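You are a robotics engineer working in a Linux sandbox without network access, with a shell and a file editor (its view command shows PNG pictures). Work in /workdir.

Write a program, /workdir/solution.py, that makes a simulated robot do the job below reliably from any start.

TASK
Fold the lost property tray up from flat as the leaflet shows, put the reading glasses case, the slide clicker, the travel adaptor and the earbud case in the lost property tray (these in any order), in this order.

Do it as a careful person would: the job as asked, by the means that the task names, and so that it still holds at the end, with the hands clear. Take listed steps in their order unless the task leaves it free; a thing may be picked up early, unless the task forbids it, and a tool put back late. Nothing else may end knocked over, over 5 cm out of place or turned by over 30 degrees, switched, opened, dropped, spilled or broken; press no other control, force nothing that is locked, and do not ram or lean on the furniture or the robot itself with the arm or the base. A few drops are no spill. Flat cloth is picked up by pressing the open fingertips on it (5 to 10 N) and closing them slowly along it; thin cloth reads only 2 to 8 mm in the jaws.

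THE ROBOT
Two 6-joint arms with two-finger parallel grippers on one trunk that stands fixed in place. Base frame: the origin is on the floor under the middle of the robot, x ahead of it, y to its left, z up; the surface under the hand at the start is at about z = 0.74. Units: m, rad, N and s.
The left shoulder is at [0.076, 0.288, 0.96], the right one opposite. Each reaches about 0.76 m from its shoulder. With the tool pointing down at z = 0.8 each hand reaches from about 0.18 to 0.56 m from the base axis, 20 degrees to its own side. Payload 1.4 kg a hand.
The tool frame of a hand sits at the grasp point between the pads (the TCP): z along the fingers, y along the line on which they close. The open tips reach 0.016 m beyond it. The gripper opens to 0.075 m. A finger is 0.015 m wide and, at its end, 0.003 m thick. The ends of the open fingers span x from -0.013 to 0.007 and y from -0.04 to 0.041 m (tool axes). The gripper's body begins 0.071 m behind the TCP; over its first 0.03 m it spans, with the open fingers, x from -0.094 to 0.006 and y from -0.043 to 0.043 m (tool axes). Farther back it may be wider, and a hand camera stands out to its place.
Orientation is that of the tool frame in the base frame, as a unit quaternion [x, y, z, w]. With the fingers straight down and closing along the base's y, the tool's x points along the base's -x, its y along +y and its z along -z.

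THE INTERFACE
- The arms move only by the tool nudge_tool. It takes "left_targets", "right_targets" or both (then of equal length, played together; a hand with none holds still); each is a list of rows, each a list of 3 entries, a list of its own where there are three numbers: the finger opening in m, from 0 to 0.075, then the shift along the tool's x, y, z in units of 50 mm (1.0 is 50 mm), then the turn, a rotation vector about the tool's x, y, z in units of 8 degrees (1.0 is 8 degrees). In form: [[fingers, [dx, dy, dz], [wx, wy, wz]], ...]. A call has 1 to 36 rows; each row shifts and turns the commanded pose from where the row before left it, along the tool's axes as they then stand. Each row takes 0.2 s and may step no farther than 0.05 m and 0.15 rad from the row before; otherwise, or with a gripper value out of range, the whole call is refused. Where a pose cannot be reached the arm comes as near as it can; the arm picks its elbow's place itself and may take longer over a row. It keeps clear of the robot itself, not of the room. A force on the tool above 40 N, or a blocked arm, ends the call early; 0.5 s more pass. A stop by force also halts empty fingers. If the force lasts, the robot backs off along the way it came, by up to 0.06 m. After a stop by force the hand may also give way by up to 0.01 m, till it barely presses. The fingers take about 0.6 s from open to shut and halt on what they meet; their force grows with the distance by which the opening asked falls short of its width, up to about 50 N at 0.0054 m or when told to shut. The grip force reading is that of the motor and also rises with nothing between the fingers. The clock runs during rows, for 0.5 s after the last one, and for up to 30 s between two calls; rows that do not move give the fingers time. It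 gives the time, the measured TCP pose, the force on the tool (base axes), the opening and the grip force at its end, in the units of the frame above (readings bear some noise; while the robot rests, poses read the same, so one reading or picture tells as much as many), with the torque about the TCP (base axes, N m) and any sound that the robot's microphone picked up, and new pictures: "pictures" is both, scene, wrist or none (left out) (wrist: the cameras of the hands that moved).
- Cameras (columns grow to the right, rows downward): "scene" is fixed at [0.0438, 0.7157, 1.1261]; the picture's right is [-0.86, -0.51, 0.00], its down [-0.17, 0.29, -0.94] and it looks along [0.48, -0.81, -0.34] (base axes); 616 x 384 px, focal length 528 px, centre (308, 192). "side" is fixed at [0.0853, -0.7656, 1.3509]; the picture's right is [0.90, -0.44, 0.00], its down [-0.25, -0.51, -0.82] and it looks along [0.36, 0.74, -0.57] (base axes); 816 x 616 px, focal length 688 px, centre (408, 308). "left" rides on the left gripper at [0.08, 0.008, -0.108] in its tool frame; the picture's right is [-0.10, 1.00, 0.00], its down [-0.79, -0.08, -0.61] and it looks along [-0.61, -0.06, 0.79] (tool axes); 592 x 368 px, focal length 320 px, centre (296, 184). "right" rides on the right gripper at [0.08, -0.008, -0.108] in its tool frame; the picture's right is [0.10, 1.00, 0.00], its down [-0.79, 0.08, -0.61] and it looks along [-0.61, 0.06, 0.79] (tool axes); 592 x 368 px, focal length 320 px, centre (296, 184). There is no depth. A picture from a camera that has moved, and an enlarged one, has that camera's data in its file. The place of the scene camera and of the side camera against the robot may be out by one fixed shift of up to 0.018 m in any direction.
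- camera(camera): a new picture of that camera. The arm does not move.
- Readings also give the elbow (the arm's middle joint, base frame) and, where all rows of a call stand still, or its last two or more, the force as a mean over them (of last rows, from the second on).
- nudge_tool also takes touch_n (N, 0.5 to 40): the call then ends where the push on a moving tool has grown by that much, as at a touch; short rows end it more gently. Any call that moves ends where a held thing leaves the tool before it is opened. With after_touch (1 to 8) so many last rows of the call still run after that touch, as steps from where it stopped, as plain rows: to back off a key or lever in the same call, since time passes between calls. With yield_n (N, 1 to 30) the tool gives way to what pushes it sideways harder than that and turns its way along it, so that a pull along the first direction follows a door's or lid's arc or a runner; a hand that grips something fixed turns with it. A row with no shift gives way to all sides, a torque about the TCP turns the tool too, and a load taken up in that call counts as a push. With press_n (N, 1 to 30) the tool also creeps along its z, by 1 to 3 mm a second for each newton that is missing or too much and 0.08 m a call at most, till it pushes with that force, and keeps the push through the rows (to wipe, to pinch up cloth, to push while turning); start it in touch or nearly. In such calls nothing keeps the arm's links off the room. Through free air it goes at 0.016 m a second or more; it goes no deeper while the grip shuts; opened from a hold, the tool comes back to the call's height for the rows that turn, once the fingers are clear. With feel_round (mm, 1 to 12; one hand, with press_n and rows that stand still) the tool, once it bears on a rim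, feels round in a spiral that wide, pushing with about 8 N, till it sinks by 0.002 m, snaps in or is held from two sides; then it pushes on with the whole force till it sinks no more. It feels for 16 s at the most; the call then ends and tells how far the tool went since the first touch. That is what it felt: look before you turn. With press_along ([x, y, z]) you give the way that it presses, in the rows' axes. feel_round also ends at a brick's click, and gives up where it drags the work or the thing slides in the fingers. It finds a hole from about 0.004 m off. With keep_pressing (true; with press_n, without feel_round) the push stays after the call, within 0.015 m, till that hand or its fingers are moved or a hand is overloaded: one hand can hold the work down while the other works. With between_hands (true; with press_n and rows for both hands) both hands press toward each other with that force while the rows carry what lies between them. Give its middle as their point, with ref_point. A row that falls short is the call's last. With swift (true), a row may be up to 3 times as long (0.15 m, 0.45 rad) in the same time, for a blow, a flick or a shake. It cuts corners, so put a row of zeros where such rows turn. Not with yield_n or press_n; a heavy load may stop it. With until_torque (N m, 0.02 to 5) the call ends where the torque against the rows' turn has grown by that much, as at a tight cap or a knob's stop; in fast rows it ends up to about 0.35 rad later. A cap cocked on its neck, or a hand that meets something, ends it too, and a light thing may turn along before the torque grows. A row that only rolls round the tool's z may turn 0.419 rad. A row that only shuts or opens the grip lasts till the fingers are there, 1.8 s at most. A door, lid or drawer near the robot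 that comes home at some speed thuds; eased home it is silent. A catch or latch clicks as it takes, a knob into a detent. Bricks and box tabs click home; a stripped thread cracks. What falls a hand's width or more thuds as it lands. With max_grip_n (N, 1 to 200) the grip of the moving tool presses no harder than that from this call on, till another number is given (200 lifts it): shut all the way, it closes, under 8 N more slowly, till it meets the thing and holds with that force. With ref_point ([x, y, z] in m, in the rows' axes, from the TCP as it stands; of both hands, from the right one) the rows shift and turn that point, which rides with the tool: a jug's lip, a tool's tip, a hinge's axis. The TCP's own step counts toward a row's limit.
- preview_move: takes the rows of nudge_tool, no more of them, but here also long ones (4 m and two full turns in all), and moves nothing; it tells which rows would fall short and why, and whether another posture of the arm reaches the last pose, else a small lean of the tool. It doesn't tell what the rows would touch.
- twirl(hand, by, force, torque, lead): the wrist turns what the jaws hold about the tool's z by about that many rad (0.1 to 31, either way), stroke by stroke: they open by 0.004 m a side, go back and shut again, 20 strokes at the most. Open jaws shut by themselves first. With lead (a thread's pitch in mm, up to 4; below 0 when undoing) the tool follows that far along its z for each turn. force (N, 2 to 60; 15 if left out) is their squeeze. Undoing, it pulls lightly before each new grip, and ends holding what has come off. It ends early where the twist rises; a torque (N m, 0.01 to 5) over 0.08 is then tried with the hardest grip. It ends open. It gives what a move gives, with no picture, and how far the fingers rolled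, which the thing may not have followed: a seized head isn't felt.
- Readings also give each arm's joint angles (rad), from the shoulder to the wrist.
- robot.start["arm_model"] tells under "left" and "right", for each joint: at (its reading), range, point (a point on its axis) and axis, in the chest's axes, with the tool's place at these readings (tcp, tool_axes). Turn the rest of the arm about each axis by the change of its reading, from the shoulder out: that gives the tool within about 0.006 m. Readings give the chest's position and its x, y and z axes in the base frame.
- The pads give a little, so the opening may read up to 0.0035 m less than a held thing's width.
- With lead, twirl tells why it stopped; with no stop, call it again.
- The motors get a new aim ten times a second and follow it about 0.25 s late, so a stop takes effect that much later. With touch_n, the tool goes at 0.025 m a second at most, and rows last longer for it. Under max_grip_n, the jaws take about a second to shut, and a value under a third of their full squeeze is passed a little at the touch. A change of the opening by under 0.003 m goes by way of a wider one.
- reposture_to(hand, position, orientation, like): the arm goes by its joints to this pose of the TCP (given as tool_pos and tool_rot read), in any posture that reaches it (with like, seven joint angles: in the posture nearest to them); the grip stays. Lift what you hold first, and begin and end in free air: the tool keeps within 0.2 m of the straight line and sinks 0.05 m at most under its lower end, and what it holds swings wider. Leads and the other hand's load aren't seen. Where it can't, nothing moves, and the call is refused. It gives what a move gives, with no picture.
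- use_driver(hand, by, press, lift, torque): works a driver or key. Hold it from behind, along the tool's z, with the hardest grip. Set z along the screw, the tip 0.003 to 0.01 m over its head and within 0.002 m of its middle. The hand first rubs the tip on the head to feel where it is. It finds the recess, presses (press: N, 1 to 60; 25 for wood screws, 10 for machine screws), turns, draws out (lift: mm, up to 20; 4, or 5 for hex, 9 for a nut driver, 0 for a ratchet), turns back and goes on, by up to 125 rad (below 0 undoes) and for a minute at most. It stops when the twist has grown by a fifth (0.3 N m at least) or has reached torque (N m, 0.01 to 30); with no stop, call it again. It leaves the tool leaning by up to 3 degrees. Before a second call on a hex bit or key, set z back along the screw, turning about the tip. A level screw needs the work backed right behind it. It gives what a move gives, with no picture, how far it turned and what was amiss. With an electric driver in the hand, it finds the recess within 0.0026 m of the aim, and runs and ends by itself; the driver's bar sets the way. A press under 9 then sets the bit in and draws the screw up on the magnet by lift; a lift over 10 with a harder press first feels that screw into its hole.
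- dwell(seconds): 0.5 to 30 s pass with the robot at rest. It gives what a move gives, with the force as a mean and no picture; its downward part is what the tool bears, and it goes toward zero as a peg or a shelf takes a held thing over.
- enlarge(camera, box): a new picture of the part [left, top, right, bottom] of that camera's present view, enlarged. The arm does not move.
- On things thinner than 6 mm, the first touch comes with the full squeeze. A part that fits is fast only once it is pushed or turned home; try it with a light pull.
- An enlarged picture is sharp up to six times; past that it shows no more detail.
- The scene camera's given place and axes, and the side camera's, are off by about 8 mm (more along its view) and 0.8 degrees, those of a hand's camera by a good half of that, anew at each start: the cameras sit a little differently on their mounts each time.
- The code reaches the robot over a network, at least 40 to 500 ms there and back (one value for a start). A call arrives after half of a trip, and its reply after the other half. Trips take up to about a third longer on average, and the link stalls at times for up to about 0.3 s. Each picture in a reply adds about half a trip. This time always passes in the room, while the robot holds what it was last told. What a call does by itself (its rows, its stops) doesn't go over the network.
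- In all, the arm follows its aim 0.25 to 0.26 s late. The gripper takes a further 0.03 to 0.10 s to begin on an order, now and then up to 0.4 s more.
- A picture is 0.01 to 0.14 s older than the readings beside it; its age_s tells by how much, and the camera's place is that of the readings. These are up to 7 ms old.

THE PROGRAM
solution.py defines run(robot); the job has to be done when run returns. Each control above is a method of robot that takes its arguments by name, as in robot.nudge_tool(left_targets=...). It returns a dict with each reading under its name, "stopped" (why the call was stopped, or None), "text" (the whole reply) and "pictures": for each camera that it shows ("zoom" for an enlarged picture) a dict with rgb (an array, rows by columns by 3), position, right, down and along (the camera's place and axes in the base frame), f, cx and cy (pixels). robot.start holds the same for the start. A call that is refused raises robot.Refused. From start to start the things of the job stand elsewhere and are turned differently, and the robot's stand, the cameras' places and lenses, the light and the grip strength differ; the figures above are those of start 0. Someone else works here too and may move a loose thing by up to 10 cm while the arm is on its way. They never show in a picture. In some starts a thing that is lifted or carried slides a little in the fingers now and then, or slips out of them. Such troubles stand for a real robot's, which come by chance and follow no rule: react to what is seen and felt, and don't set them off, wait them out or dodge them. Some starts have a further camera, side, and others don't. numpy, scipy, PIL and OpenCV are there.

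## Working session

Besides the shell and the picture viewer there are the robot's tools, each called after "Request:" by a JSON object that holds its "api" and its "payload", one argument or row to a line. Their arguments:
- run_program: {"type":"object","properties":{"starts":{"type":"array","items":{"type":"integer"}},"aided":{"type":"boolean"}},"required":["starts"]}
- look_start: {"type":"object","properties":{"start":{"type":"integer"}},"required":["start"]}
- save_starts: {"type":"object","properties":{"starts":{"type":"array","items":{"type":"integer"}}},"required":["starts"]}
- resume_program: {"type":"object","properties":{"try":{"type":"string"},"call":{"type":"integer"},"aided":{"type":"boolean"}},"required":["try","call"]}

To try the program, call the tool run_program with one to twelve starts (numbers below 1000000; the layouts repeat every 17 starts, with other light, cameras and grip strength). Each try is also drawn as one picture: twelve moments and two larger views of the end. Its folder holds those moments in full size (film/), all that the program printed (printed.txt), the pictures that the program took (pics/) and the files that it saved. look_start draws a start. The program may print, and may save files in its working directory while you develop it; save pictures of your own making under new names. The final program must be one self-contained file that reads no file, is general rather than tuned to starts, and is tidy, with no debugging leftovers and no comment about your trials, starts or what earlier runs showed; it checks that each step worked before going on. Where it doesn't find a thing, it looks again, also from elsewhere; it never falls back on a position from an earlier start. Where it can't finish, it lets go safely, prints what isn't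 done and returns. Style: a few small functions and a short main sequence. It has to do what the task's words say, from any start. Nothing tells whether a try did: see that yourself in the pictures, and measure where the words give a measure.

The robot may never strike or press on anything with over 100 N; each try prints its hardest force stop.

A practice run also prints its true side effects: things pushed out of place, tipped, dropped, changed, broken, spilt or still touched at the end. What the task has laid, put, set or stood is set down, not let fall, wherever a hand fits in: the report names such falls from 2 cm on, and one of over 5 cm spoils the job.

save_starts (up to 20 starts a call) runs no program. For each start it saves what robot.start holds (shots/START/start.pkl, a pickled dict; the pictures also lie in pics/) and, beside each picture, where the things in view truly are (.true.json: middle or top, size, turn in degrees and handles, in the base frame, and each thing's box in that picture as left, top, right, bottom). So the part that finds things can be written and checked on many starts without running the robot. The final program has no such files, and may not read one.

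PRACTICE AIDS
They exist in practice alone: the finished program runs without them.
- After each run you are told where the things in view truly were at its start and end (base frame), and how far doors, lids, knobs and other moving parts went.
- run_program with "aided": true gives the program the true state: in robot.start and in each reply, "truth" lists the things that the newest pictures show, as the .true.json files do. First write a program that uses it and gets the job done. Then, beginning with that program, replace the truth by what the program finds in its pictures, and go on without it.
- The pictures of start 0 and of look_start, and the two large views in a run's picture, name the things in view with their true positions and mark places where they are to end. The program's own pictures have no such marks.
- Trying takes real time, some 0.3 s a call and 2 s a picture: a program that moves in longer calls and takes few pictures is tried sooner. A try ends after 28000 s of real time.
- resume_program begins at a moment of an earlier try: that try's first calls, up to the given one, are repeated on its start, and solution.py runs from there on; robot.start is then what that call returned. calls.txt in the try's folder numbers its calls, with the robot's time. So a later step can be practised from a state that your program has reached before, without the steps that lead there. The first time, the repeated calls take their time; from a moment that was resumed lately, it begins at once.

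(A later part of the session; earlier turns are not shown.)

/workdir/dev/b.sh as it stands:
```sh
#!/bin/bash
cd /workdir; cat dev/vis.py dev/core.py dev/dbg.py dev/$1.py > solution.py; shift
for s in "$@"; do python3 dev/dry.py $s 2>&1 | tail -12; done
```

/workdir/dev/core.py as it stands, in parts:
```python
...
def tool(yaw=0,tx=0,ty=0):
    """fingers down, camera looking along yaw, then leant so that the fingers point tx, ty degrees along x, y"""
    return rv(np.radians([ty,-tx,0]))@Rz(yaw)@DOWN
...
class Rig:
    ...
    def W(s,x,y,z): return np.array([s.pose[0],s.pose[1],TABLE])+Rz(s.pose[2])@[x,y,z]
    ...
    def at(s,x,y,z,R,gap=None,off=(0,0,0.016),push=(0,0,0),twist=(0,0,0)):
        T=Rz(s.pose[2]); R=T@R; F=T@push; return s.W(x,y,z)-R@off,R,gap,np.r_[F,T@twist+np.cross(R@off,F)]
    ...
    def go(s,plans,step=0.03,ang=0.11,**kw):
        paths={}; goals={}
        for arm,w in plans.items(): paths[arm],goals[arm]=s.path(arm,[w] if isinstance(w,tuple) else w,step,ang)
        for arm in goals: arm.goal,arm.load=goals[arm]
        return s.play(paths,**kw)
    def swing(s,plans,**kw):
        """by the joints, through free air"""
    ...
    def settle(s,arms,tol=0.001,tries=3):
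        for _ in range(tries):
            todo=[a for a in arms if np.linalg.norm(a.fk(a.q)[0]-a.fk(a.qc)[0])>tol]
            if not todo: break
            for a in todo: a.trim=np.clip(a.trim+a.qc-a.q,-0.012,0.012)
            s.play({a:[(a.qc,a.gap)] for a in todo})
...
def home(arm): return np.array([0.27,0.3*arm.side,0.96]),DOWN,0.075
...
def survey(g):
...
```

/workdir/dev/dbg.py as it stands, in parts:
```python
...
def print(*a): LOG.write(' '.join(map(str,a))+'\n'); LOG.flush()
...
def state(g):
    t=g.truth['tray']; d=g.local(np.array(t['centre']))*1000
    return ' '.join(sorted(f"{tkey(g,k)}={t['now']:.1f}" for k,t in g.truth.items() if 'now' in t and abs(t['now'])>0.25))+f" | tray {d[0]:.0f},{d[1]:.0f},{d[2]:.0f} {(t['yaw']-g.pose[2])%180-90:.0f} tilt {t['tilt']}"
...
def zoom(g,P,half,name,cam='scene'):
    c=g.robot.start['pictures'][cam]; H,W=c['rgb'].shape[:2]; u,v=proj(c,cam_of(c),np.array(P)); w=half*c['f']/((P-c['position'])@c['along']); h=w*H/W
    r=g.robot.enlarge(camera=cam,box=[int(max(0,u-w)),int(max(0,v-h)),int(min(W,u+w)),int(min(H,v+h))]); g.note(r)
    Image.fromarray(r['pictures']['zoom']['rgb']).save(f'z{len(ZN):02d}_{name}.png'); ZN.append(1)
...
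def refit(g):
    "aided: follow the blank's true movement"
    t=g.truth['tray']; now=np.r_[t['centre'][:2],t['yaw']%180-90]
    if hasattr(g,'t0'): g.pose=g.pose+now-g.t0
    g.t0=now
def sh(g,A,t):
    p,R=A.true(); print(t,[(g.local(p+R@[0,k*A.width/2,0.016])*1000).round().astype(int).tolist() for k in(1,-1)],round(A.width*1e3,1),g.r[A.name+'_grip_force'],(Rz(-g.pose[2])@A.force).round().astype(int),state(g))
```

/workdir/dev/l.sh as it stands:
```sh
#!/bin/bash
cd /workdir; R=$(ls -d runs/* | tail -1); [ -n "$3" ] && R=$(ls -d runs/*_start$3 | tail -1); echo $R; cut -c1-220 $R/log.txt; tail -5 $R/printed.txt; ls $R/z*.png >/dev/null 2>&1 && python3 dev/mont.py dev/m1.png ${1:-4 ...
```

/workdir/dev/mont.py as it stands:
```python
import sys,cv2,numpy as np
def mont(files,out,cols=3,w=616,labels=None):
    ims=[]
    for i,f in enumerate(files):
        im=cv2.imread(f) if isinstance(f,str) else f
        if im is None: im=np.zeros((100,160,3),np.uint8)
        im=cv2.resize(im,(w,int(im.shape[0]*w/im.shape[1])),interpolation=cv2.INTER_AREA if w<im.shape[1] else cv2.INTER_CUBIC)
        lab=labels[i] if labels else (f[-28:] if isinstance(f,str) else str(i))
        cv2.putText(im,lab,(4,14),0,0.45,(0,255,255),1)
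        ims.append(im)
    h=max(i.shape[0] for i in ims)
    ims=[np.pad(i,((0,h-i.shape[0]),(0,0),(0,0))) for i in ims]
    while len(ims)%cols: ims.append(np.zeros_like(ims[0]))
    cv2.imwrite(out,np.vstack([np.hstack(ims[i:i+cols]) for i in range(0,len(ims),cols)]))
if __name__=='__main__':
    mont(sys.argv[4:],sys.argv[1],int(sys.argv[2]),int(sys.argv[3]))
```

Request:
{"api": "run_program", "payload": {
  "starts": [4],
  "aided": true
}}

```text
start 4: the program ran to its end; ended at 132 s after 51 calls; force stops 0; side effects: lost tray is still touched; picture: runs/021_start4/film.png
truly, at the start (base frame, m): lost property tray middle [0.401, -0.001, 0.741], turned 97.0 degrees; reading glasses case middle [0.439, 0.33, 0.756], turned -54.0 degrees; lost property tray inside top [0.397, -0.002, 0.743], turned 97.0 degrees; slide clicker middle [0.426, -0.485, 0.75], turned 120.0 degrees; travel adaptor middle [0.309, -0.352, 0.759], turned -102.0 degrees; earbud case middle [0.292, 0.314, 0.752], turned 23.0 degrees; lost property tray right back ear middle [0.282, 0.14, 0.741], turned to 0.0 degrees (shut 90.0, open 0.0); lost property tray right outer wall middle [0.384, 0.148, 0.741], turned to 0.0 degrees (shut 90.0, open 0.0); lost property tray right wall top middle [0.38, 0.177, 0.741], turned to 0.0 degrees (shut 90.0, open 0.0); lost property tray right inner wall middle [0.377, 0.207, 0.741], turned to 0.0 degrees (shut 90.0, open 0.0); lost property tray back wall middle [0.299, -0.013, 0.741], turned to 0.0 degrees (shut 90.0, open 0.0); lost property tray right front ear middle [0.485, 0.164, 0.741], turned to 0.0 degrees (shut 90.0, open 0.0); lost property tray left back ear middle [0.318, -0.166, 0.741], turned to 0.0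 degrees (shut 90.0, open 0.0); lost property tray front wall middle [0.504, 0.011, 0.741], turned to 0.0 degrees (shut 90.0, open 0.0); lost property tray left wall top middle [0.422, -0.18, 0.741], turned to 0.0 degrees (shut 90.0, open 0.0); lost property tray left outer wall middle [0.419, -0.15, 0.741], turned to 0.0 degrees (shut 90.0, open 0.0)
truly, at the end (base frame, m): lost property tray middle [0.481, 0.036, 0.741], turned 133.0 degrees; reading glasses case middle [0.439, 0.33, 0.756], turned -54.0 degrees; lost property tray inside top [0.478, 0.034, 0.743], turned 133.0 degrees; slide clicker middle [0.426, -0.485, 0.75], turned 120.0 degrees; travel adaptor middle [0.309, -0.352, 0.759], turned -102.0 degrees; earbud case middle [0.292, 0.314, 0.752], turned 23.0 degrees; lost property tray right outer wall middle [0.379, 0.147, 0.742], turned to 0.9 degrees (shut 90.0, open 0.0); lost property tray right wall top middle [0.359, 0.169, 0.742], turned to -0.0 degrees (shut 90.0, open 0.0); lost property tray right inner wall middle [0.339, 0.19, 0.743], turned to -0.0 degrees (shut 90.0, open 0.0); lost property tray right front ear middle [0.451, 0.219, 0.742], turned to 1.2 degrees (shut 90.0, open 0.0); lost property tray right back ear middle [0.306, 0.086, 0.758], turned to -0.0 degrees (shut 90.0, open 0.0); lost property tray back wall middle [0.41, -0.029, 0.759], turned to 42.0 degrees (shut 90.0, open 0.0); lost property tray front wall middle [0.557, 0.106, 0.742], turned to 0.3 degrees (shut 90.0, open 0.0); lost property tray left back ear middle [0.515, -0.142, 0.759], turned to 0.3 degrees (shut 90.0, open 0.0); lost property tray left outer wall middle [0.582, -0.074, 0.742], turned to 0.4 degrees (shut 90.0, open 0.0); lost property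 tray left wall top middle [0.602, -0.096, 0.742], turned to 1.1 degrees (shut 90.0, open 0.0)
truly, parts that move: lost property tray right back ear turns from 90 (shut) to 0 (open) degrees: 0 at the start, -0.2 to 0.1 on the way, -0 at the end; lost property tray right outer wall turns from 90 (shut) to 0 (open) degrees: 0 at the start, 0 to 1.5 on the way, 0.9 at the end; lost property tray right wall top turns from 90 (shut) to 0 (open) degrees: 0 at the start, 0 to 0 on the way, -0 at the end; lost property tray right inner wall turns from 90 (shut) to 0 (open) degrees: 0 at the start, 0 to 0 on the way, -0 at the end; lost property tray back wall turns from 90 (shut) to 0 (open) degrees: 0 at the start, 0 to 103.3 on the way, 42 at the end; lost property tray right front ear turns from 90 (shut) to 0 (open) degrees: 0 at the start, 0 to 1.3 on the way, 1.2 at the end; lost property tray left back ear turns from 90 (shut) to 0 (open) degrees: 0 at the start, -0.1 to 0.3 on the way, 0.3 at the end; lost property tray front wall turns from 90 (shut) to 0 (open) degrees: 0 at the start, 0 to 0.3 on the way, 0.3 at the end
```

```bash
cd /workdir && dev/l.sh 1 700; python3 - <<'EOF'
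import pickle,glob,numpy as np
S=np.array(pickle.load(open(sorted(glob.glob('/workdir/runs/*/stiff.pkl'))[-1],'rb')))
for j in range(6):
    d,t=S[:,j],-S[:,6+j]; k=d@t/(d@d); print(j,round(k,1),np.std(t-k*d).round(3),np.abs(t).max().round(2))
EOF
```

```text
runs/021_start4
coarse [0.41 0.   6.  ]
CAL [ 0.3932 -0.0026  6.8803] 1312 1633 0.18 [2, 2] [(array([ 0.5, -0.6, -0.5,  2. ,  1.1,  1.5]), array([-0.3,  0.4, -2. ])), (array([ 1.2, -0.9, -0.2,  1.2,  2.5, -1.5]), array([-1.5, -2.9,  2.3]))]
 | tray 8,1,1 0 tilt 0
hold [[4, 112, 5], [4, 112, 5]] 0.0 45.6 [-2 -2 26]  | tray 8,1,1 0 tilt 0
down [[-142, -87, 2], [-67, -86, 4]] 74.9 0.0 [ 1  1 28]  | tray 8,1,1 0 tilt 0
close [[-128, -87, 3], [-66, -86, 6]] 62.0 22.3 [-5 -1 29] oR=0.5 | tray 8,1,1 0 tilt 0
13 [[-127, -88, 21], [-73, -87, 7]] 55.5 15.8 [-7 -1 29] N=18.1 oR=0.5 | tray 8,1,1 0 tilt 0
30 [[-124, -88, 35], [-81, -88, 9]] 49.5 21.8 [-6  0 26] N=33.2 oR=0.5 | tray 8,1,1 0 tilt 0
open [[-149, -86, 6], [-79, -85, 6]] 69.6 0.1 [ 2  2 22] N=9.9 oR=0.5 | tray 8,1,1 0 tilt 0
close [[-126, -86, 6], [-77, -86, 7]] 49.9 22.1 [ 0  1 24] N=9.1 oR=0.6 | tray 8,1,1 0 tilt 0
30 [[-122, -87, 34], [-80, -87, 8]] 49.4 22.7 [-2  0 24] N=40.4 oR=0.6 | tray 8,1,1 0 tilt 0
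open [[-148, -86, 6], [-79, -86, 6]] 69.8 0.1 [ 0  0 25] N=13.4 oR=0.6 | tray 8,1,1 0 tilt 0
close [[-126, -85, 6], [-77, -84, 7]] 49.1 23.4 [-3 -2 26] N=12.8 oR=0.7 | tray 8,1,1 -1 tilt 0
30 [[-122, -87, 34], [-80, -87, 9]] 48.3 23.8 [ 1  0 25] N=44.4 oR=0.7 | tray 8,1,1 -1 tilt 0
clamp [[-119, -86, 27], [-99, -86, 25]] 20.1 60.1 [-2  2 26] F=0.3 N=37.8 oL=0.6 oR=0.8 | tray 9,1,1 0 tilt 0
over [[-103, -88, 44], [-91, -88, 39]] 13.2 60.4 [-3  0 22] F=0.3 N=65.7 oL=0.6 oR=0.8 | tray 9,1,1 0 tilt 0
30 s [[-103, -88, 44], [-91, -88, 39]] 13.2 60.4 [-3  0 22] F=0.3 N=68.0 oL=0.6 oR=0.8 | tray 9,1,1 0 tilt 0
free [[-120, -82, 24], [-45, -82, 25]] 74.8 0.0 [-2  0  1] F=0.3 N=45.2 oL=0.6 oR=0.8 | tray 9,1,1 0 tilt 0
 push 95 [[11, -93, 46], [82, -92, 70]] 75.1 0.7 [-10  -5   0] F=0.3 N=96.4 eFL=1.1 oL=1.5 oR=0.4 | tray 63,13,4 22 tilt 1
 push 120 [[74, -79, 40], [141, -79, 74]] 75.1 1.2 [-9 -5  3] F=0.3 N=103.3 eFL=1.3 iR=2.5 oL=1.0 oR=1.8 tR=2.9 | tray 94,31,1 37 tilt 0
 push 135 [[72, -85, 17], [140, -84, 48]] 75.1 0.4 [-15  -7   5] F=0.3 N=98.9 eFL=1.3 iR=2.8 oL=0.9 oR=1.9 tR=3.2 | tray 95,31,1 38 tilt 0
free [[-107, -88, 30], [-32, -86, 29]] 74.8 0.0 [ 3  2 -1] F=0.3 N=54.9 eFL=1.3 iR=2.8 oL=1.5 oR=2.0 tR=1.0 | tray 95,31,3 38 tilt 1
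 push 95 [[-9, -70, 48], [64, -69, 66]] 74.8 0.0 [-7 -3  1] F=0.3 N=54.9 eFL=1.3 iR=2.8 oL=1.5 oR=2.0 tR=1.0 | tray 95,31,3 38 tilt 1
 push 120 [[80, -60, 45], [146, -61, 80]] 74.8 0.0 [-8 -4  1] F=0.3 N=54.9 eFL=1.3 iR=1.1 oL=1.5 oR=2.0 tR=1.0 | tray 95,31,3 38 tilt 1
 push 155 [[90, -55, 5], [157, -55, 39]] 74.8 0.1 [-4 -2  9] F=0.3 N=54.8 eFL=1.3 eNR=0.3 iR=2.6 oL=1.0 oR=2.0 tR=3.0 | tray 95,31,1 38 tilt 0
free [[-99, -86, 35], [-25, -85, 34]] 74.7 0.0 [ 3  1 -1] F=0.3 N=43.1 eFL=1.3 eNR=0.3 iR=2.6 oL=0.9 oR=2.0 tR=1.7 | tray 95,30,2 37 tilt 0
 push 95 [[-43, -73, 42], [31, -72, 51]] 74.7 0.1 [ 7  3 -1] F=0.3 N=43.1 eFL=1.3 eNR=0.3 iR=2.6 oL=0.9 oR=2.0 tR=1.7 | tray 95,30,2 37 tilt 0
 push 120 [[47, -63, 36], [117, -63, 63]] 74.7 0.0 [-9 -5  1] F=0.3 N=43.0 eFL=1.3 eNR=0.3 iR=2.6 oL=0.9 oR=2.1 tR=1.7 | tray 95,30,1 37 tilt 0
 push 175 [[77, -55, 8], [145, -54, 38]] 74.0 0.0 [-1 -1 22] F=0.3 N=43.0 eFL=1.3 eNR=0.3 iR=1.7 oL=0.9 oR=2.1 tR=1.7 | tray 95,30,1 37 tilt 0
free [[-81, -86, 42], [-6, -85, 41]] 74.7 0.0 [ 7  4 -2] F=0.3 N=42.0 eFL=1.2 eNR=0.3 iR=1.7 oL=0.9 oR=0.4 tR=1.1 | tray 92,28,1 36 tilt 0
0 37.0 0.334 1.12
1 72.9 0.666 9.8
2 75.1 1.046 5.53
3 10.3 0.746 3.96
4 10.6 0.138 1.97
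5 11.7 0.122 0.82
```

```bash
cd /workdir && cat > dev/e14.py <<'EOF'
K=0.011
def wall(g,A,B,a,Y):
    out=np.array([a,0,0.]); yaw=-90*A.side; sg=-np.sign(tool(yaw)[:,1]@out); S=lambda t:sh(g,A,t)
    def P(x,z,rho,gap,w=None,down=0,M=0,inw=0):
        return g.at(a*(0.0765-x),Y,z,tool(yaw,a*rho),gap,(0,sg*(gap if w is None else w)/2,0.016),(-a*inw,0,-down),(0,-a*M,0))
    g.swing({A:P(0.014,0.06,-2.4,0.075)},max_grip_n=26); g.go({A:P(0.014,0.012,-2.4,0.075)},hold=1); g.settle([A])
    g.go({A:P(0.014,0.003,-2.4,0.075,down=24,M=-0.3)}); S('down')
    g.go({A:P(0.012,0.003,-2.4,0.04,0.066,24,-0.2,3)},hold=5); S('close')
    g.go({A:[P(0.012,0.003,12,0.04,0.064,24,0.2,3),P(0.008,0.003,32,0.04,0.058,24,0.3,2)]},ang=0.05); S('30')
    g.go({A:[P(0.003,0.003,15,0.04,0.056,10),P(0.003,0.003,12,0.07,down=8),P(0.003,0.003,-1,0.07,down=4)]},hold=1); S('open')
    H=lambda z,n=0,f=0:g.at(-a*0.045,Y+0.08*B.side,z,tool(0 if a<0 else -70*B.side,10,-30*B.side),0.0,push=(a*f,0,-n))
    g.swing({B:H(0.09)}); g.go({B:[H(0.012),H(0.003,28,3)]},step=0.02); sh(g,B,'hold')
    def T(th,rest,r=0.043):
        c,s=np.cos(np.radians(th)),np.sin(np.radians(th)); M=K*min(max(th-rest,0),0.4*th+9)
        x,z=(-0.053*c,0.053*s-0.009) if c>0 else (-r*c,r*s)
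        e=np.radians(np.interp(th,[15,60,100,165],[-8,5,28,85])); F=M/((0.053 if c>0 else r)*np.sin(np.radians(th)-e))
        gap=np.interp(th,[30,70],[0.06,0.022]); lean=np.interp(th,[20,70],[0,22])
        return g.at(a*(0.0765-x+0.0015*s),Y,z+0.0015-0.0015*c,tool(yaw,0,-lean*A.side),gap,(0.004,-sg*gap/2,0.016),F*np.array([-a*np.cos(e),0,-np.sin(e)]))
    g.go({A:T(11,11)}); S('start')
    for t0,t1,f in((15,30,5),(35,60,7),(65,90,8),(95,120,8),(125,145,6),(150,165,3)):
        g.go({A:[T(t,11) for t in np.arange(t0,t1+1,5)],B:H(0.003,28,f)}); S(f' push {t1}')
    zoom(g,g.W(0,0,0.05),0.25,'pushed','side')
    g.go({A:[T(t,90) for t in np.arange(165,70,-10)]}); S('free')
    p,R=A.goal; g.go({A:(p+[0,0,0.05],R,None),B:H(0.1)}); S('up'); refit(g); g.swing({a:home(a) for a in g.arms})
def run(robot):
    g=Rig(robot); survey(g); L,R=g.arms; print(state(g)); refit(g)
    r=robot.preview_move(left_targets=[[0.07,[0,0,3],[0,0,0]],[0.07,[5,0,0],[0,0,0]]]); print({k:v for k,v in r.items() if k!='pictures'})
    for a,Y in((-1,-0.06),(1,-0.09)):
        try: wall(g,R,L,a,Y)
        except Unreachable as e: print(e); break
    zoom(g,g.W(0,0,0.02),0.25,'end','side')
EOF
dev/b.sh e14 4; grep "cannot reach" /tmp/dry/log.txt
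```

```text
call 21 CLOSE 0.004
call 22 CLOSE 0.005
call 23 CLOSE 0.048
call 24 CLOSE 0.033
call 25 CLOSE 0.03
call 32 CLOSE 0.037
dry done
right hand cannot reach [ 0.519 -0.079  0.814]
```

```bash
cd /workdir && sed -i 's/Y+0.08\*B.side/Y+0.09*B.side/; s/((-1,-0.06),(1,-0.09))/((-1,-0.075),(1,-0.085))/' dev/e14.py; dev/b.sh e14 8; grep "cannot reach" /tmp/dry/log.txt
```

```text
call 22 CLOSE 0.012
call 24 CLOSE 0.033
call 25 CLOSE 0.031
call 32 CLOSE 0.047
call 43 CLOSE 0.043
call 44 CLOSE 0.037
call 45 CLOSE 0.04
call 46 CLOSE 0.038
call 47 CLOSE 0.039
call 50 CLOSE 0.046
call 51 CLOSE 0.035
dry done
```

Request:
{"api": "run_program", "payload": {
  "starts": [8],
  "aided": true
}}

```text
start 8: the program ran to its end; ended at 113 s after 58 calls; force stops 1, the hardest at 40 N; side effects: none; picture: runs/022_start8/film.png
truly, at the start (base frame, m): lost property tray middle [0.408, -0.037, 0.741], turned 73.0 degrees; reading glasses case middle [0.442, 0.473, 0.756], turned -33.0 degrees; lost property tray inside top [0.404, -0.036, 0.743], turned 73.0 degrees; slide clicker middle [0.551, -0.238, 0.75], turned -83.0 degrees; travel adaptor middle [0.299, -0.332, 0.759], turned -121.0 degrees; earbud case middle [0.323, 0.353, 0.752], turned 34.0 degrees; lost property tray left outer wall middle [0.364, -0.18, 0.741], turned to 0.0 degrees (shut 90.0, open 0.0); lost property tray left wall top middle [0.355, -0.209, 0.741], turned to 0.0 degrees (shut 90.0, open 0.0); lost property tray left inner wall middle [0.346, -0.237, 0.741], turned to 0.0 degrees (shut 90.0, open 0.0); lost property tray left back ear middle [0.265, -0.154, 0.741], turned to 0.0 degrees (shut 90.0, open 0.0); lost property tray left front ear middle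 [0.46, -0.214, 0.741], turned to 0.0 degrees (shut 90.0, open 0.0); lost property tray right back ear middle [0.356, 0.141, 0.741], turned to 0.0 degrees (shut 90.0, open 0.0); lost property tray back wall middle [0.309, -0.007, 0.741], turned to 0.0 degrees (shut 90.0, open 0.0); lost property tray front wall middle [0.506, -0.067, 0.741], turned to 0.0 degrees (shut 90.0, open 0.0); lost property tray right outer wall middle [0.452, 0.107, 0.741], turned to 0.0 degrees (shut 90.0, open 0.0); lost property tray right wall top middle [0.46, 0.135, 0.741], turned to 0.0 degrees (shut 90.0, open 0.0)
truly, at the end (base frame, m): lost property tray middle [0.359, -0.017, 0.741], turned 63.0 degrees; reading glasses case middle [0.442, 0.473, 0.756], turned -33.0 degrees; lost property tray inside top [0.355, -0.015, 0.743], turned 63.0 degrees; slide clicker middle [0.551, -0.238, 0.75], turned -83.0 degrees; travel adaptor middle [0.299, -0.332, 0.759], turned -121.0 degrees; earbud case middle [0.323, 0.353, 0.752], turned 34.0 degrees; lost property tray left inner wall middle [0.263, -0.203, 0.742], turned to -0.0 degrees (shut 90.0, open 0.0); lost property tray right back ear middle [0.339, 0.167, 0.743], turned to 0.2 degrees (shut 90.0, open 0.0); lost property tray left wall top middle [0.277, -0.177, 0.742], turned to 0.5 degrees (shut 90.0, open 0.0); lost property tray left front ear middle [0.379, -0.2, 0.742], turned to 0.1 degrees (shut 90.0, open 0.0); lost property tray left outer wall middle [0.29, -0.15, 0.742], turned to 0.0 degrees (shut 90.0, open 0.0); lost property tray right inner wall middle [0.454, 0.17, 0.742], turned to -0.0 degrees (shut 90.0, open 0.0); lost property tray right wall top middle [0.441, 0.143, 0.742], turned to -0.0 degrees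 (shut 90.0, open 0.0); lost property tray left back ear middle [0.198, -0.107, 0.743], turned to 0.0 degrees (shut 90.0, open 0.0); lost property tray right outer wall middle [0.427, 0.117, 0.742], turned to 0.1 degrees (shut 90.0, open 0.0); lost property tray back wall middle [0.267, 0.031, 0.743], turned to 2.3 degrees (shut 90.0, open 0.0)
truly, parts that move: lost property tray left outer wall turns from 90 (shut) to 0 (open) degrees: 0 at the start, -0.1 to 0.6 on the way, 0 at the end; lost property tray left wall top turns from 90 (shut) to 0 (open) degrees: 0 at the start, -0.1 to 0.5 on the way, 0.5 at the end; lost property tray left inner wall turns from 90 (shut) to 0 (open) degrees: 0 at the start, -0.1 to 0 on the way, -0 at the end; lost property tray left back ear turns from 90 (shut) to 0 (open) degrees: 0 at the start, 0 to 0.1 on the way, 0 at the end; lost property tray left front ear turns from 90 (shut) to 0 (open) degrees: 0 at the start, 0 to 0.1 on the way, 0.1 at the end; lost property tray right back ear turns from 90 (shut) to 0 (open) degrees: 0 at the start, 0 to 0.3 on the way, 0.2 at the end; lost property tray back wall turns from 90 (shut) to 0 (open) degrees: 0 at the start, 0 to 2.3 on the way, 2.3 at the end; lost property tray front wall turns from 90 (shut) to 0 (open) degrees: 0 at the start, -0.1 to 0.5 on the way, 0 at the end
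```

```bash
cd /workdir && sed -i 's/cut -c1-220/cut -c1-${W:-220}/' dev/l.sh; W=600 dev/l.sh 3 400
```

```text
runs/022_start8
coarse [  0.415  -0.04  -18.   ]
CAL [  0.402   -0.038  -16.2793] 1328 1685 0.18 [2, 2] [(array([-0.6, -0.8, -0.3,  2.1, -0.9,  2. ]), array([ 5.2,  8.3, -7.8])), (array([ 0.6, -1.5,  0.6, -0.5,  0.8, -3.2]), array([-2. ,  3.6,  2.8]))]
 | tray 5,3,1 -1 tilt 0
{'stopped': None, 'text': "left hand would fall short: row 2 (row 2: the arm would meet the robot's body; short by 0.198 m and 0.0 rad; no clear posture reaches the last pose from here)", 'left hand would fall short': "row 2 (row 2: the arm would meet the robot's body; short by 0.198 m and 0.0 rad; no clear posture reaches the last pose from here)", 'truth': [{'name': 'lost property tray', 'centre': [0.408, -0.037, 0.741], 'size': [0.246, 0.153, 0.003], 'yaw': 73.0, 'tilt': 0, 'foot_top_z': [0.74, 0.743]}, {'name': 'reading glasses case', 'centre': [0.442, 0.473, 0.756], 'size': [0.052, 0.125,
down [[-139, -75, 5], [-64, -75, 8]] 75.2 0.0 [ 0 -1 28]  | tray 5,3,1 -1 tilt 0
close [[-130, -76, 5], [-68, -76, 8]] 61.7 25.4 [-7 -2 28] oR=0.3 | tray 3,3,1 -1 tilt 0
30 [[-109, -77, 30], [-77, -76, 10]] 38.8 0.1 [-3 -1 24] N=2.1 oR=0.6 | tray 5,5,2 -1 tilt 0
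open [[-145, -74, 5], [-75, -74, 5]] 70.4 0.1 [0 2 6] N=2.1 oR=0.6 | tray 5,5,2 -1 tilt 0
STOP stopped in row 10 (left hand): the arm was blocked (hand on something outside); the commanded pose is now the measured one []
hold [[38, 17, 4], [38, 17, 4]] 0.0 39.0 [0 0 1] N=2.1 oR=0.6 | tray 4,3,1 -1 tilt 0
start [[-126, -67, 10], [-64, -67, 11]] 62.3 0.0 [-4 -7  1] N=2.1 oR=0.6 | tray 4,3,1 -1 tilt 0
STOP stopped in row 6 (left hand): the arm was blocked (hand on something outside); the commanded pose is now the measured one []
 push 30 [[-75, -54, 30], [-15, -54, 41]] 60.3 0.1 [ 0 -1  0] N=2.1 oR=0.6 | tray 5,2,1 -1 tilt 0
STOP stopped in row 7 (left hand): the arm was blocked (hand on something outside); the commanded pose is now the measured one []
 push 60 [[-49, -57, 46], [-18, -59, 52]] 31.3 0.1 [-2 -4  1] N=2.1 oR=0.6 | tray 4,1,1 -1 tilt 0
STOP stopped in row 6 (left hand): the force on the tool passed its limit at 40 N (the readings are from after the stop); the commanded pose is now the measured one []
 push 90 [[-32, -60, 57], [-11, -61, 62]] 22.3 0.0 [ 5  5 -2] N=2.1 oL=0.4 oR=0.5 | tray 4,1,1 -1 tilt 0
STOP stopped in row 8 (left hand): the arm was blocked (hand on something outside); the commanded pose is now the measured one []
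 push 120 [[11, -72, 48], [32, -73, 54]] 22.3 0.1 [ 2  2 -1] F=0.3 N=2.2 eFL=0.4 oL=0.7 oR=0.4 | tray -1,2,1 -1 tilt 0
STOP stopped in row 8 (left hand): the arm was blocked (hand on something outside); the commanded pose is now the measured one []
 push 145 [[-3, -91, 19], [19, -91, 23]] 22.3 0.1 [ 1  1 -1] F=0.3 N=2.2 eFL=0.4 oL=0.6 oR=0.4 | tray -1,1,1 -1 tilt 0
STOP stopped in row 7 (left hand): the arm was blocked (hand on something outside); the commanded pose is now the measured one []
 push 165 [[-16, -96, 7], [6, -97, 9]] 22.3 0.1 [ 0 -1  1] F=0.3 N=2.2 eFL=0.4 oL=0.6 oR=0.3 | tray -3,-1,1 -1 tilt 0
free [[-95, -75, 40], [-73, -74, 40]] 22.3 0.0 [-1 -4  0] F=0.3 N=2.2 eFL=0.4 oL=0.5 oR=0.3 | tray -3,-1,1 -1 tilt 0
up [[-96, -74, 90], [-73, -74, 89]] 22.3 0.1 [ 2  1 -1] F=0.3 N=2.2 eFL=0.4 oL=0.5 oR=0.3 | tray -3,-1,1 -1 tilt 0
down [[62, -84, 6], [137, -84, 3]] 75.0 0.1 [ 3  1 25] F=0.3 N=2.2 eFL=0.4 eNL=0.3 oL=0.5 oR=0.3 | tray 5,3,1 -1 tilt 0
close [[64, -82, 6], [131, -82, 4]] 66.7 22.0 [ 3 -1 23] F=0.5 N=2.2 eFL=0.4 eNL=0.3 oL=0.5 oR=0.3 | tray 6,3,1 -1 tilt 0
30 [[72, -82, 8], [105, -82, 28]] 39.0 0.1 [ 2  2 26] N=2.2 eFL=0.3 eNL=0.3 oL=0.4 oR=0.4 | tray 4,4,2 -1 tilt 0
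open [[71, -84, 2], [141, -84, 1]] 70.0 0.4 [-3 -3  4] N=2.3 eFL=0.3 eNL=0.3 oL=0.3 oR=0.3 | tray 4,3,1 -1 tilt 0
hold [[-55, 11, 5], [-55, 11, 5]] 0.0 41.4 [-6 -1 38] N=2.3 eFL=0.3 oL=0.5 oR=0.3 | tray 4,3,1 -1 tilt 0
STOP stopped in row 1 (left hand): the arm was blocked (hand on something outside); the commanded pose is now the measured one []
start [[74, -85, 2], [136, -85, 2]] 61.8 0.0 [-3 -3  0] N=2.3 eFL=0.3 oL=0.5 oR=0.3 | tray 5,2,1 -1 tilt 0
 push 30 [[6, -92, 15], [65, -93, 3]] 59.9 0.0 [-9 -7  0] N=2.3 eFL=0.3 | tray -38,12,2 -11 tilt 0
 push 60 [[10, -95, 24], [40, -96, 17]] 31.1 0.1 [ 5  3 -2] N=2.3 eFL=0.3 | tray -38,12,2 -11 tilt 0
 push 90 [[-36, -108, 30], [-15, -108, 22]] 22.3 0.0 [ 1 -1 -1] N=2.3 eFL=0.3 | tray -38,12,2 -11 tilt 0
 push 120 [[-84, -128, 17], [-64, -130, 7]] 22.3 0.0 [-3 -3  2] N=2.3 eFL=0.3 | tray -38,12,2 -11 tilt 0
 push 145 [[-82, -129, 15], [-62, -130, 6]] 21.7 0.1 [ 4  4 11] N=2.3 eFL=0.3 | tray -39,12,1 -11 tilt 0
 push 165 [[-84, -129, 16], [-65, -131, 8]] 21.2 0.1 [-1  2 23] N=2.3 eFL=0.3 tR=0.5 | tray -39,12,1 -11 tilt 0
free [[70, -80, 46], [92, -80, 46]] 22.1 0.1 [-8 -3  1] N=2.3 eFL=0.3 tR=0.5 | tray -39,12,1 -11 tilt 0
up [[69, -79, 91], [91, -79, 91]] 22.1 0.1 [-1 -1  0] N=2.3 eFL=0.3 tR=0.5 | tray -39,12,1 -11 tilt 0
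```

```bash
cd /workdir && ls && ls dev && cat dev/vis.py && cat dev/b.sh dev/l.sh
```

```text
dev
pics
runs
shots
solution.py
start0
b.sh
cal1.py
cal2.py
calout.pkl
col.py
core.py
dbg.py
dims.py
dry.py
e1.py
e10.py
e11.py
e12.py
e13.py
e14.py
e2.py
e3.py
e4.py
e5.py
e6.py
e7.py
e8.py
e9.py
kin.py
l.sh
lib0.py
m1.png
mont.py
reach.py
rect.py
summ.py
tips.py
vis.py
import numpy as np, cv2
from scipy.spatial.transform import Rotation as Rot
from scipy.ndimage import map_coordinates
def rv(v): return Rot.from_rotvec(v).as_matrix()
def Rz(a): return rv([0,0,np.radians(a)])
TABLE=0.74; HALF=0.0015
def tray_panels():
    """name: (parent, hinge point, hinge axis, outline); flat blank, x across, y along, in m"""
    P={'floor':(None,(0,0),(0,0,1),[(76.5,-123.3),(76.5,123.3),(-76.5,123.3),(-76.5,-123.3)])}
    for a in(1,-1):
        P['wall',a]=('floor',(76.5*a,0),(0,-a,0),[(76.5*a,-120),(129.3*a,-120),(129.3*a,120),(76.5*a,120)])
        P['outer',a]=('floor',(0,123.3*a),(a,0,0),[(77.5,123.3*a),(77.5,176.3*a),(-77.5,176.3*a),(-77.5,123.3*a)])
        P['top',a]=(('outer',a),(0,176.3*a),(a,0,0),[(73.5,176.3*a),(73.3,183*a),(-73.3,183*a),(-73.5,176.3*a)])
        P['inner',a]=(('top',a),(0,183*a),(a,0,0),[(x,y*a) for x,y in[(73.3,183),(70.2,233),(55,233),(54,236),(28,236),(27,233),(-27,233),(-28,236),(-54,236),(-55,233),(-70.2,233),(-73.3,183)]])
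        for b in(1,-1):
            P['ear',a,b]=(('wall',a),(0,119.9*b),(b,0,0),[(x*a,y*b) for x,y in[(79.5,120),(127.5,120),(123.7,167),(111,191.3),(82.8,191.3),(79.5,188)]])
    out={}
    for k,(par,h,ax,poly) in P.items():
        poly=np.array(poly)/1000
        if cv2.contourArea(poly.astype(np.float32),True)<0: poly=poly[::-1]
        out[k]=(par,np.array([h[0]/1000,h[1]/1000,0]),np.array(ax,float),np.c_[poly,np.zeros(len(poly))])
    return out
PANELS=tray_panels(); NAMES=list(PANELS)
def edge_samples(step=0.005):
    S=[]
    for i,k in enumerate(NAMES):
        poly=PANELS[k][3]; loops=[poly]
        if k=='floor':
            for a in(1,-1):
                for b in(1,-1):
                    q=np.array([(24.5*a,114.3*b,0),(56*a,114.3*b,0),(56*a,118.8*b,0),(24.5*a,118.8*b,0)])/1000
                    loops.append(q if a*b<0 else q[::-1])
        for lp in loops[:1]:
            for p,q in zip(lp,np.roll(lp,-1,0)):
                L=np.linalg.norm(q-p); n=int(L/step); t=(q-p)/L
                for s in(np.arange(n)+.5)/max(n,1): S.append([i,*(p+s*(q-p)),*t,t[1],-t[0],0])
    S=np.array(S); return S[:,0].astype(int),S[:,1:4],S[:,4:7],S[:,7:10]
SI,SP,ST,SN=edge_samples()
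def frames(pose,ang):
    F={'floor':(Rz(pose[2]),np.array([pose[0],pose[1],TABLE+HALF]))}
    for k in NAMES[1:]:
        par,h,ax,_=PANELS[k]; R,t=F[par]; r=rv(ax*np.radians(ang.get(k,0)))
        F[k]=(R@r,t+R@(h-r@h))
    return np.array([F[k][0] for k in NAMES]),np.array([F[k][1] for k in NAMES])
def cam_of(pic): return np.array(pic['position']),np.array([pic['right'],pic['down'],pic['along']]).T
def proj(pic,cam,P):
    d=(P-cam[0])@cam[1]; z=np.maximum(d[...,2:],0.01)
    return d[...,:2]/z*pic['f']+[pic['cx']-.5,pic['cy']-.5]
def classify(rgb):
    im=cv2.GaussianBlur(rgb.astype(np.float32),(0,0),0.7)+3; L=np.log(im)
    rg=L[...,0]-L[...,1]; gb=L[...,1]-L[...,2]; v=im.max(2)
    w=(v>90)&(rg+gb<0.42)&(rg+gb>0.05)
    w0=(np.median(rg[w]),np.median(gb[w])) if w.sum()>2000 else (0.05,0.2)
    rg=rg-w0[0]; gb=gb-w0[1]
    card=(rg>0.08)&(rg<0.32)&(rg+gb>0.2)&(gb>0.08)&(v>42)
    table=(np.abs(rg)<0.09)&(np.abs(rg+gb)<=0.2)&(v>62)
    return card,table,np.log(rgb.astype(np.float32).sum(2)+30)
def cover(pic,cam,Rs,ts,sc=1):
    H,W=pic['rgb'].shape[:2]; m=np.zeros((H,W),np.uint8)
    for k,R,t in zip(NAMES,Rs,ts):
        for s in(-HALF,0,HALF):
            cv2.fillPoly(m,[np.clip(proj(pic,cam,(PANELS[k][3]+[0,0,s])@R.T+t)*16,-3e5,3e5).round().astype(np.int32)],1,shift=4)
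    return m
def points(Rs,ts,idx,side): return np.einsum('nij,nj->ni',Rs[SI[idx]],SP[idx]+side[:,None]*[0,0,HALF])+ts[SI[idx]]
def match(pic,cam,Rs,ts,reach):
    """silhouette samples of the model and where the picture has them"""
    if 'cls' not in pic: pic['cls']=classify(pic['rgb'])
    card,table,lum=pic['cls']; H,W=card.shape; idx=np.arange(len(SI)); one=np.ones(len(SI))
    a,b=proj(pic,cam,points(Rs,ts,idx,one)),proj(pic,cam,points(Rs,ts,idx,-one))
    P=points(Rs,ts,idx,0*one); m=proj(pic,cam,P)
    t=proj(pic,cam,P+0.002*np.einsum('nij,nj->ni',Rs[SI],ST))-m; o=proj(pic,cam,P+0.002*np.einsum('nij,nj->ni',Rs[SI],SN))-m
    n=np.c_[t[:,1],-t[:,0]]/(np.linalg.norm(t,axis=1)[:,None]+1e-9); n*=np.sign((n*o).sum(1))[:,None]
    side=np.sign(((a-b)*n).sum(1)); uv=np.where(side[:,None]>0,a,b)
    ok=(uv>2).all(1)&(uv[:,0]<W-3)&(uv[:,1]<H-3)&(((P-cam[0])@cam[1])[:,2]>0.04)
    cov=cover(pic,cam,Rs,ts)
    for d in(2.5,5): ok&=map_coordinates(cov,(uv+d*n).T[::-1],order=0)==0
    idx,uv,n,side=idx[ok],uv[ok],n[ok],side[ok]
    w=max(3,reach//3); s=np.arange(-reach-w-3,reach+w+3); g=(uv[:,None]+s[None,:,None]*n[:,None]).transpose(2,0,1)[::-1]
    C,T=[np.cumsum(map_coordinates(x.astype(np.float32),g,order=0),1) for x in(card,table)]
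    j=np.arange(w+3,len(s)-w-3)
    inn=(C[:,j-2]-C[:,j-2-w])/w; out=(T[:,j+w]-T[:,j])/w
    sc=np.minimum(inn,out)+0.2*(inn+out)-0.25*(T[:,j]-T[:,j-2])/2-0.15*np.abs(s[j])/reach
    best=sc.argmax(1); r=np.arange(len(idx)); good=np.minimum(inn,out)[r,best]>0.6
    fine=s[j[best]][:,None]+np.arange(-3,3.6,0.5)
    Lp=map_coordinates(lum,(uv[:,None]+fine[...,None]*n[:,None]).transpose(2,0,1)[::-1],order=1,mode='nearest')
    gr=np.maximum(np.diff(Lp,axis=1),0)**3+1e-12; d=(gr*(fine[:,1:]-0.25)).sum(1)/gr.sum(1)
    return idx[good],side[good],(uv+d[:,None]*n)[good],n[good],len(idx)
def fit(pics,model,x0,sigma,reaches=(40,25,12,6,4),mean=None,extra=lambda x:np.zeros(0)):
    """model(x) -> (Rs, ts, cams)"""
    x=np.array(x0,float); mean=x.copy() if mean is None else mean; sigma=np.array(sigma,float)
    for reach in reaches:
        Rs,ts,cams=model(x); M=[match(p,c,Rs,ts,reach) for p,c in zip(pics,cams)]
        def res(x):
            Rs,ts,cams=model(x)
            return np.concatenate([((proj(p,c,points(Rs,ts,m[0],m[1]))-m[2])*m[3]).sum(1) for p,c,m in zip(pics,cams,M)])
        r=res(x); Jm=np.array([(res(x+0.01*sigma*e)-r)/0.01 for e in np.eye(len(x))]).T
        re=extra(x); Je=np.array([(extra(x+0.01*sigma*e)-re)/0.01 for e in np.eye(len(x))]).T
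        d=np.zeros(len(x)); k=max(0.8,reach/6)
        for it in range(8):
            e=r+Jm@d; w=1/(1+(e/(k*(3 if it<2 else 1)))**2)/(2*k)**2
            A=Jm.T@(w[:,None]*Jm)+Je.T@Je+np.eye(len(x)); d=-np.linalg.solve(A,Jm.T@(w*r)+Je.T@re+(x-mean)/sigma)
        x=x+d*sigma
    e=res(x); return x,dict(n=len(e),inl=int((np.abs(e)<1.5).sum()),tot=sum(m[4] for m in M),rms=float(np.median(np.abs(e))) if len(e) else 9,sd=np.sqrt(np.diag(np.linalg.inv(A)))*sigma,M=M,A=A)
def draw(pic,cam,Rs,ts,M=None):
    im=np.clip(pic['rgb'][...,::-1]*1.3,0,255).astype(np.uint8).copy()
    for k,R,t in zip(NAMES,Rs,ts):
        cv2.polylines(im,[np.clip(proj(pic,cam,PANELS[k][3]@R.T+t)*16,-3e5,3e5).round().astype(np.int32)],True,(0,255,0),1,cv2.LINE_AA,shift=4)
    if M is not None:
        for p in M[2]: cv2.circle(im,tuple(p.round().astype(int)),1,(0,0,255),-1)
    return im
#!/bin/bash
cd /workdir; cat dev/vis.py dev/core.py dev/dbg.py dev/$1.py > solution.py; shift
for s in "$@"; do python3 dev/dry.py $s 2>&1 | tail -12; done
#!/bin/bash
cd /workdir; R=$(ls -d runs/* | tail -1); [ -n "$3" ] && R=$(ls -d runs/*_start$3 | tail -1); echo $R; cut -c1-${W:-220} $R/log.txt; tail -5 $R/printed.txt; ls $R/z*.png >/dev/null 2>&1 && python3 dev/mont.py dev/m1.png ${1:-4} ${2:-400} $R/z*.png
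```

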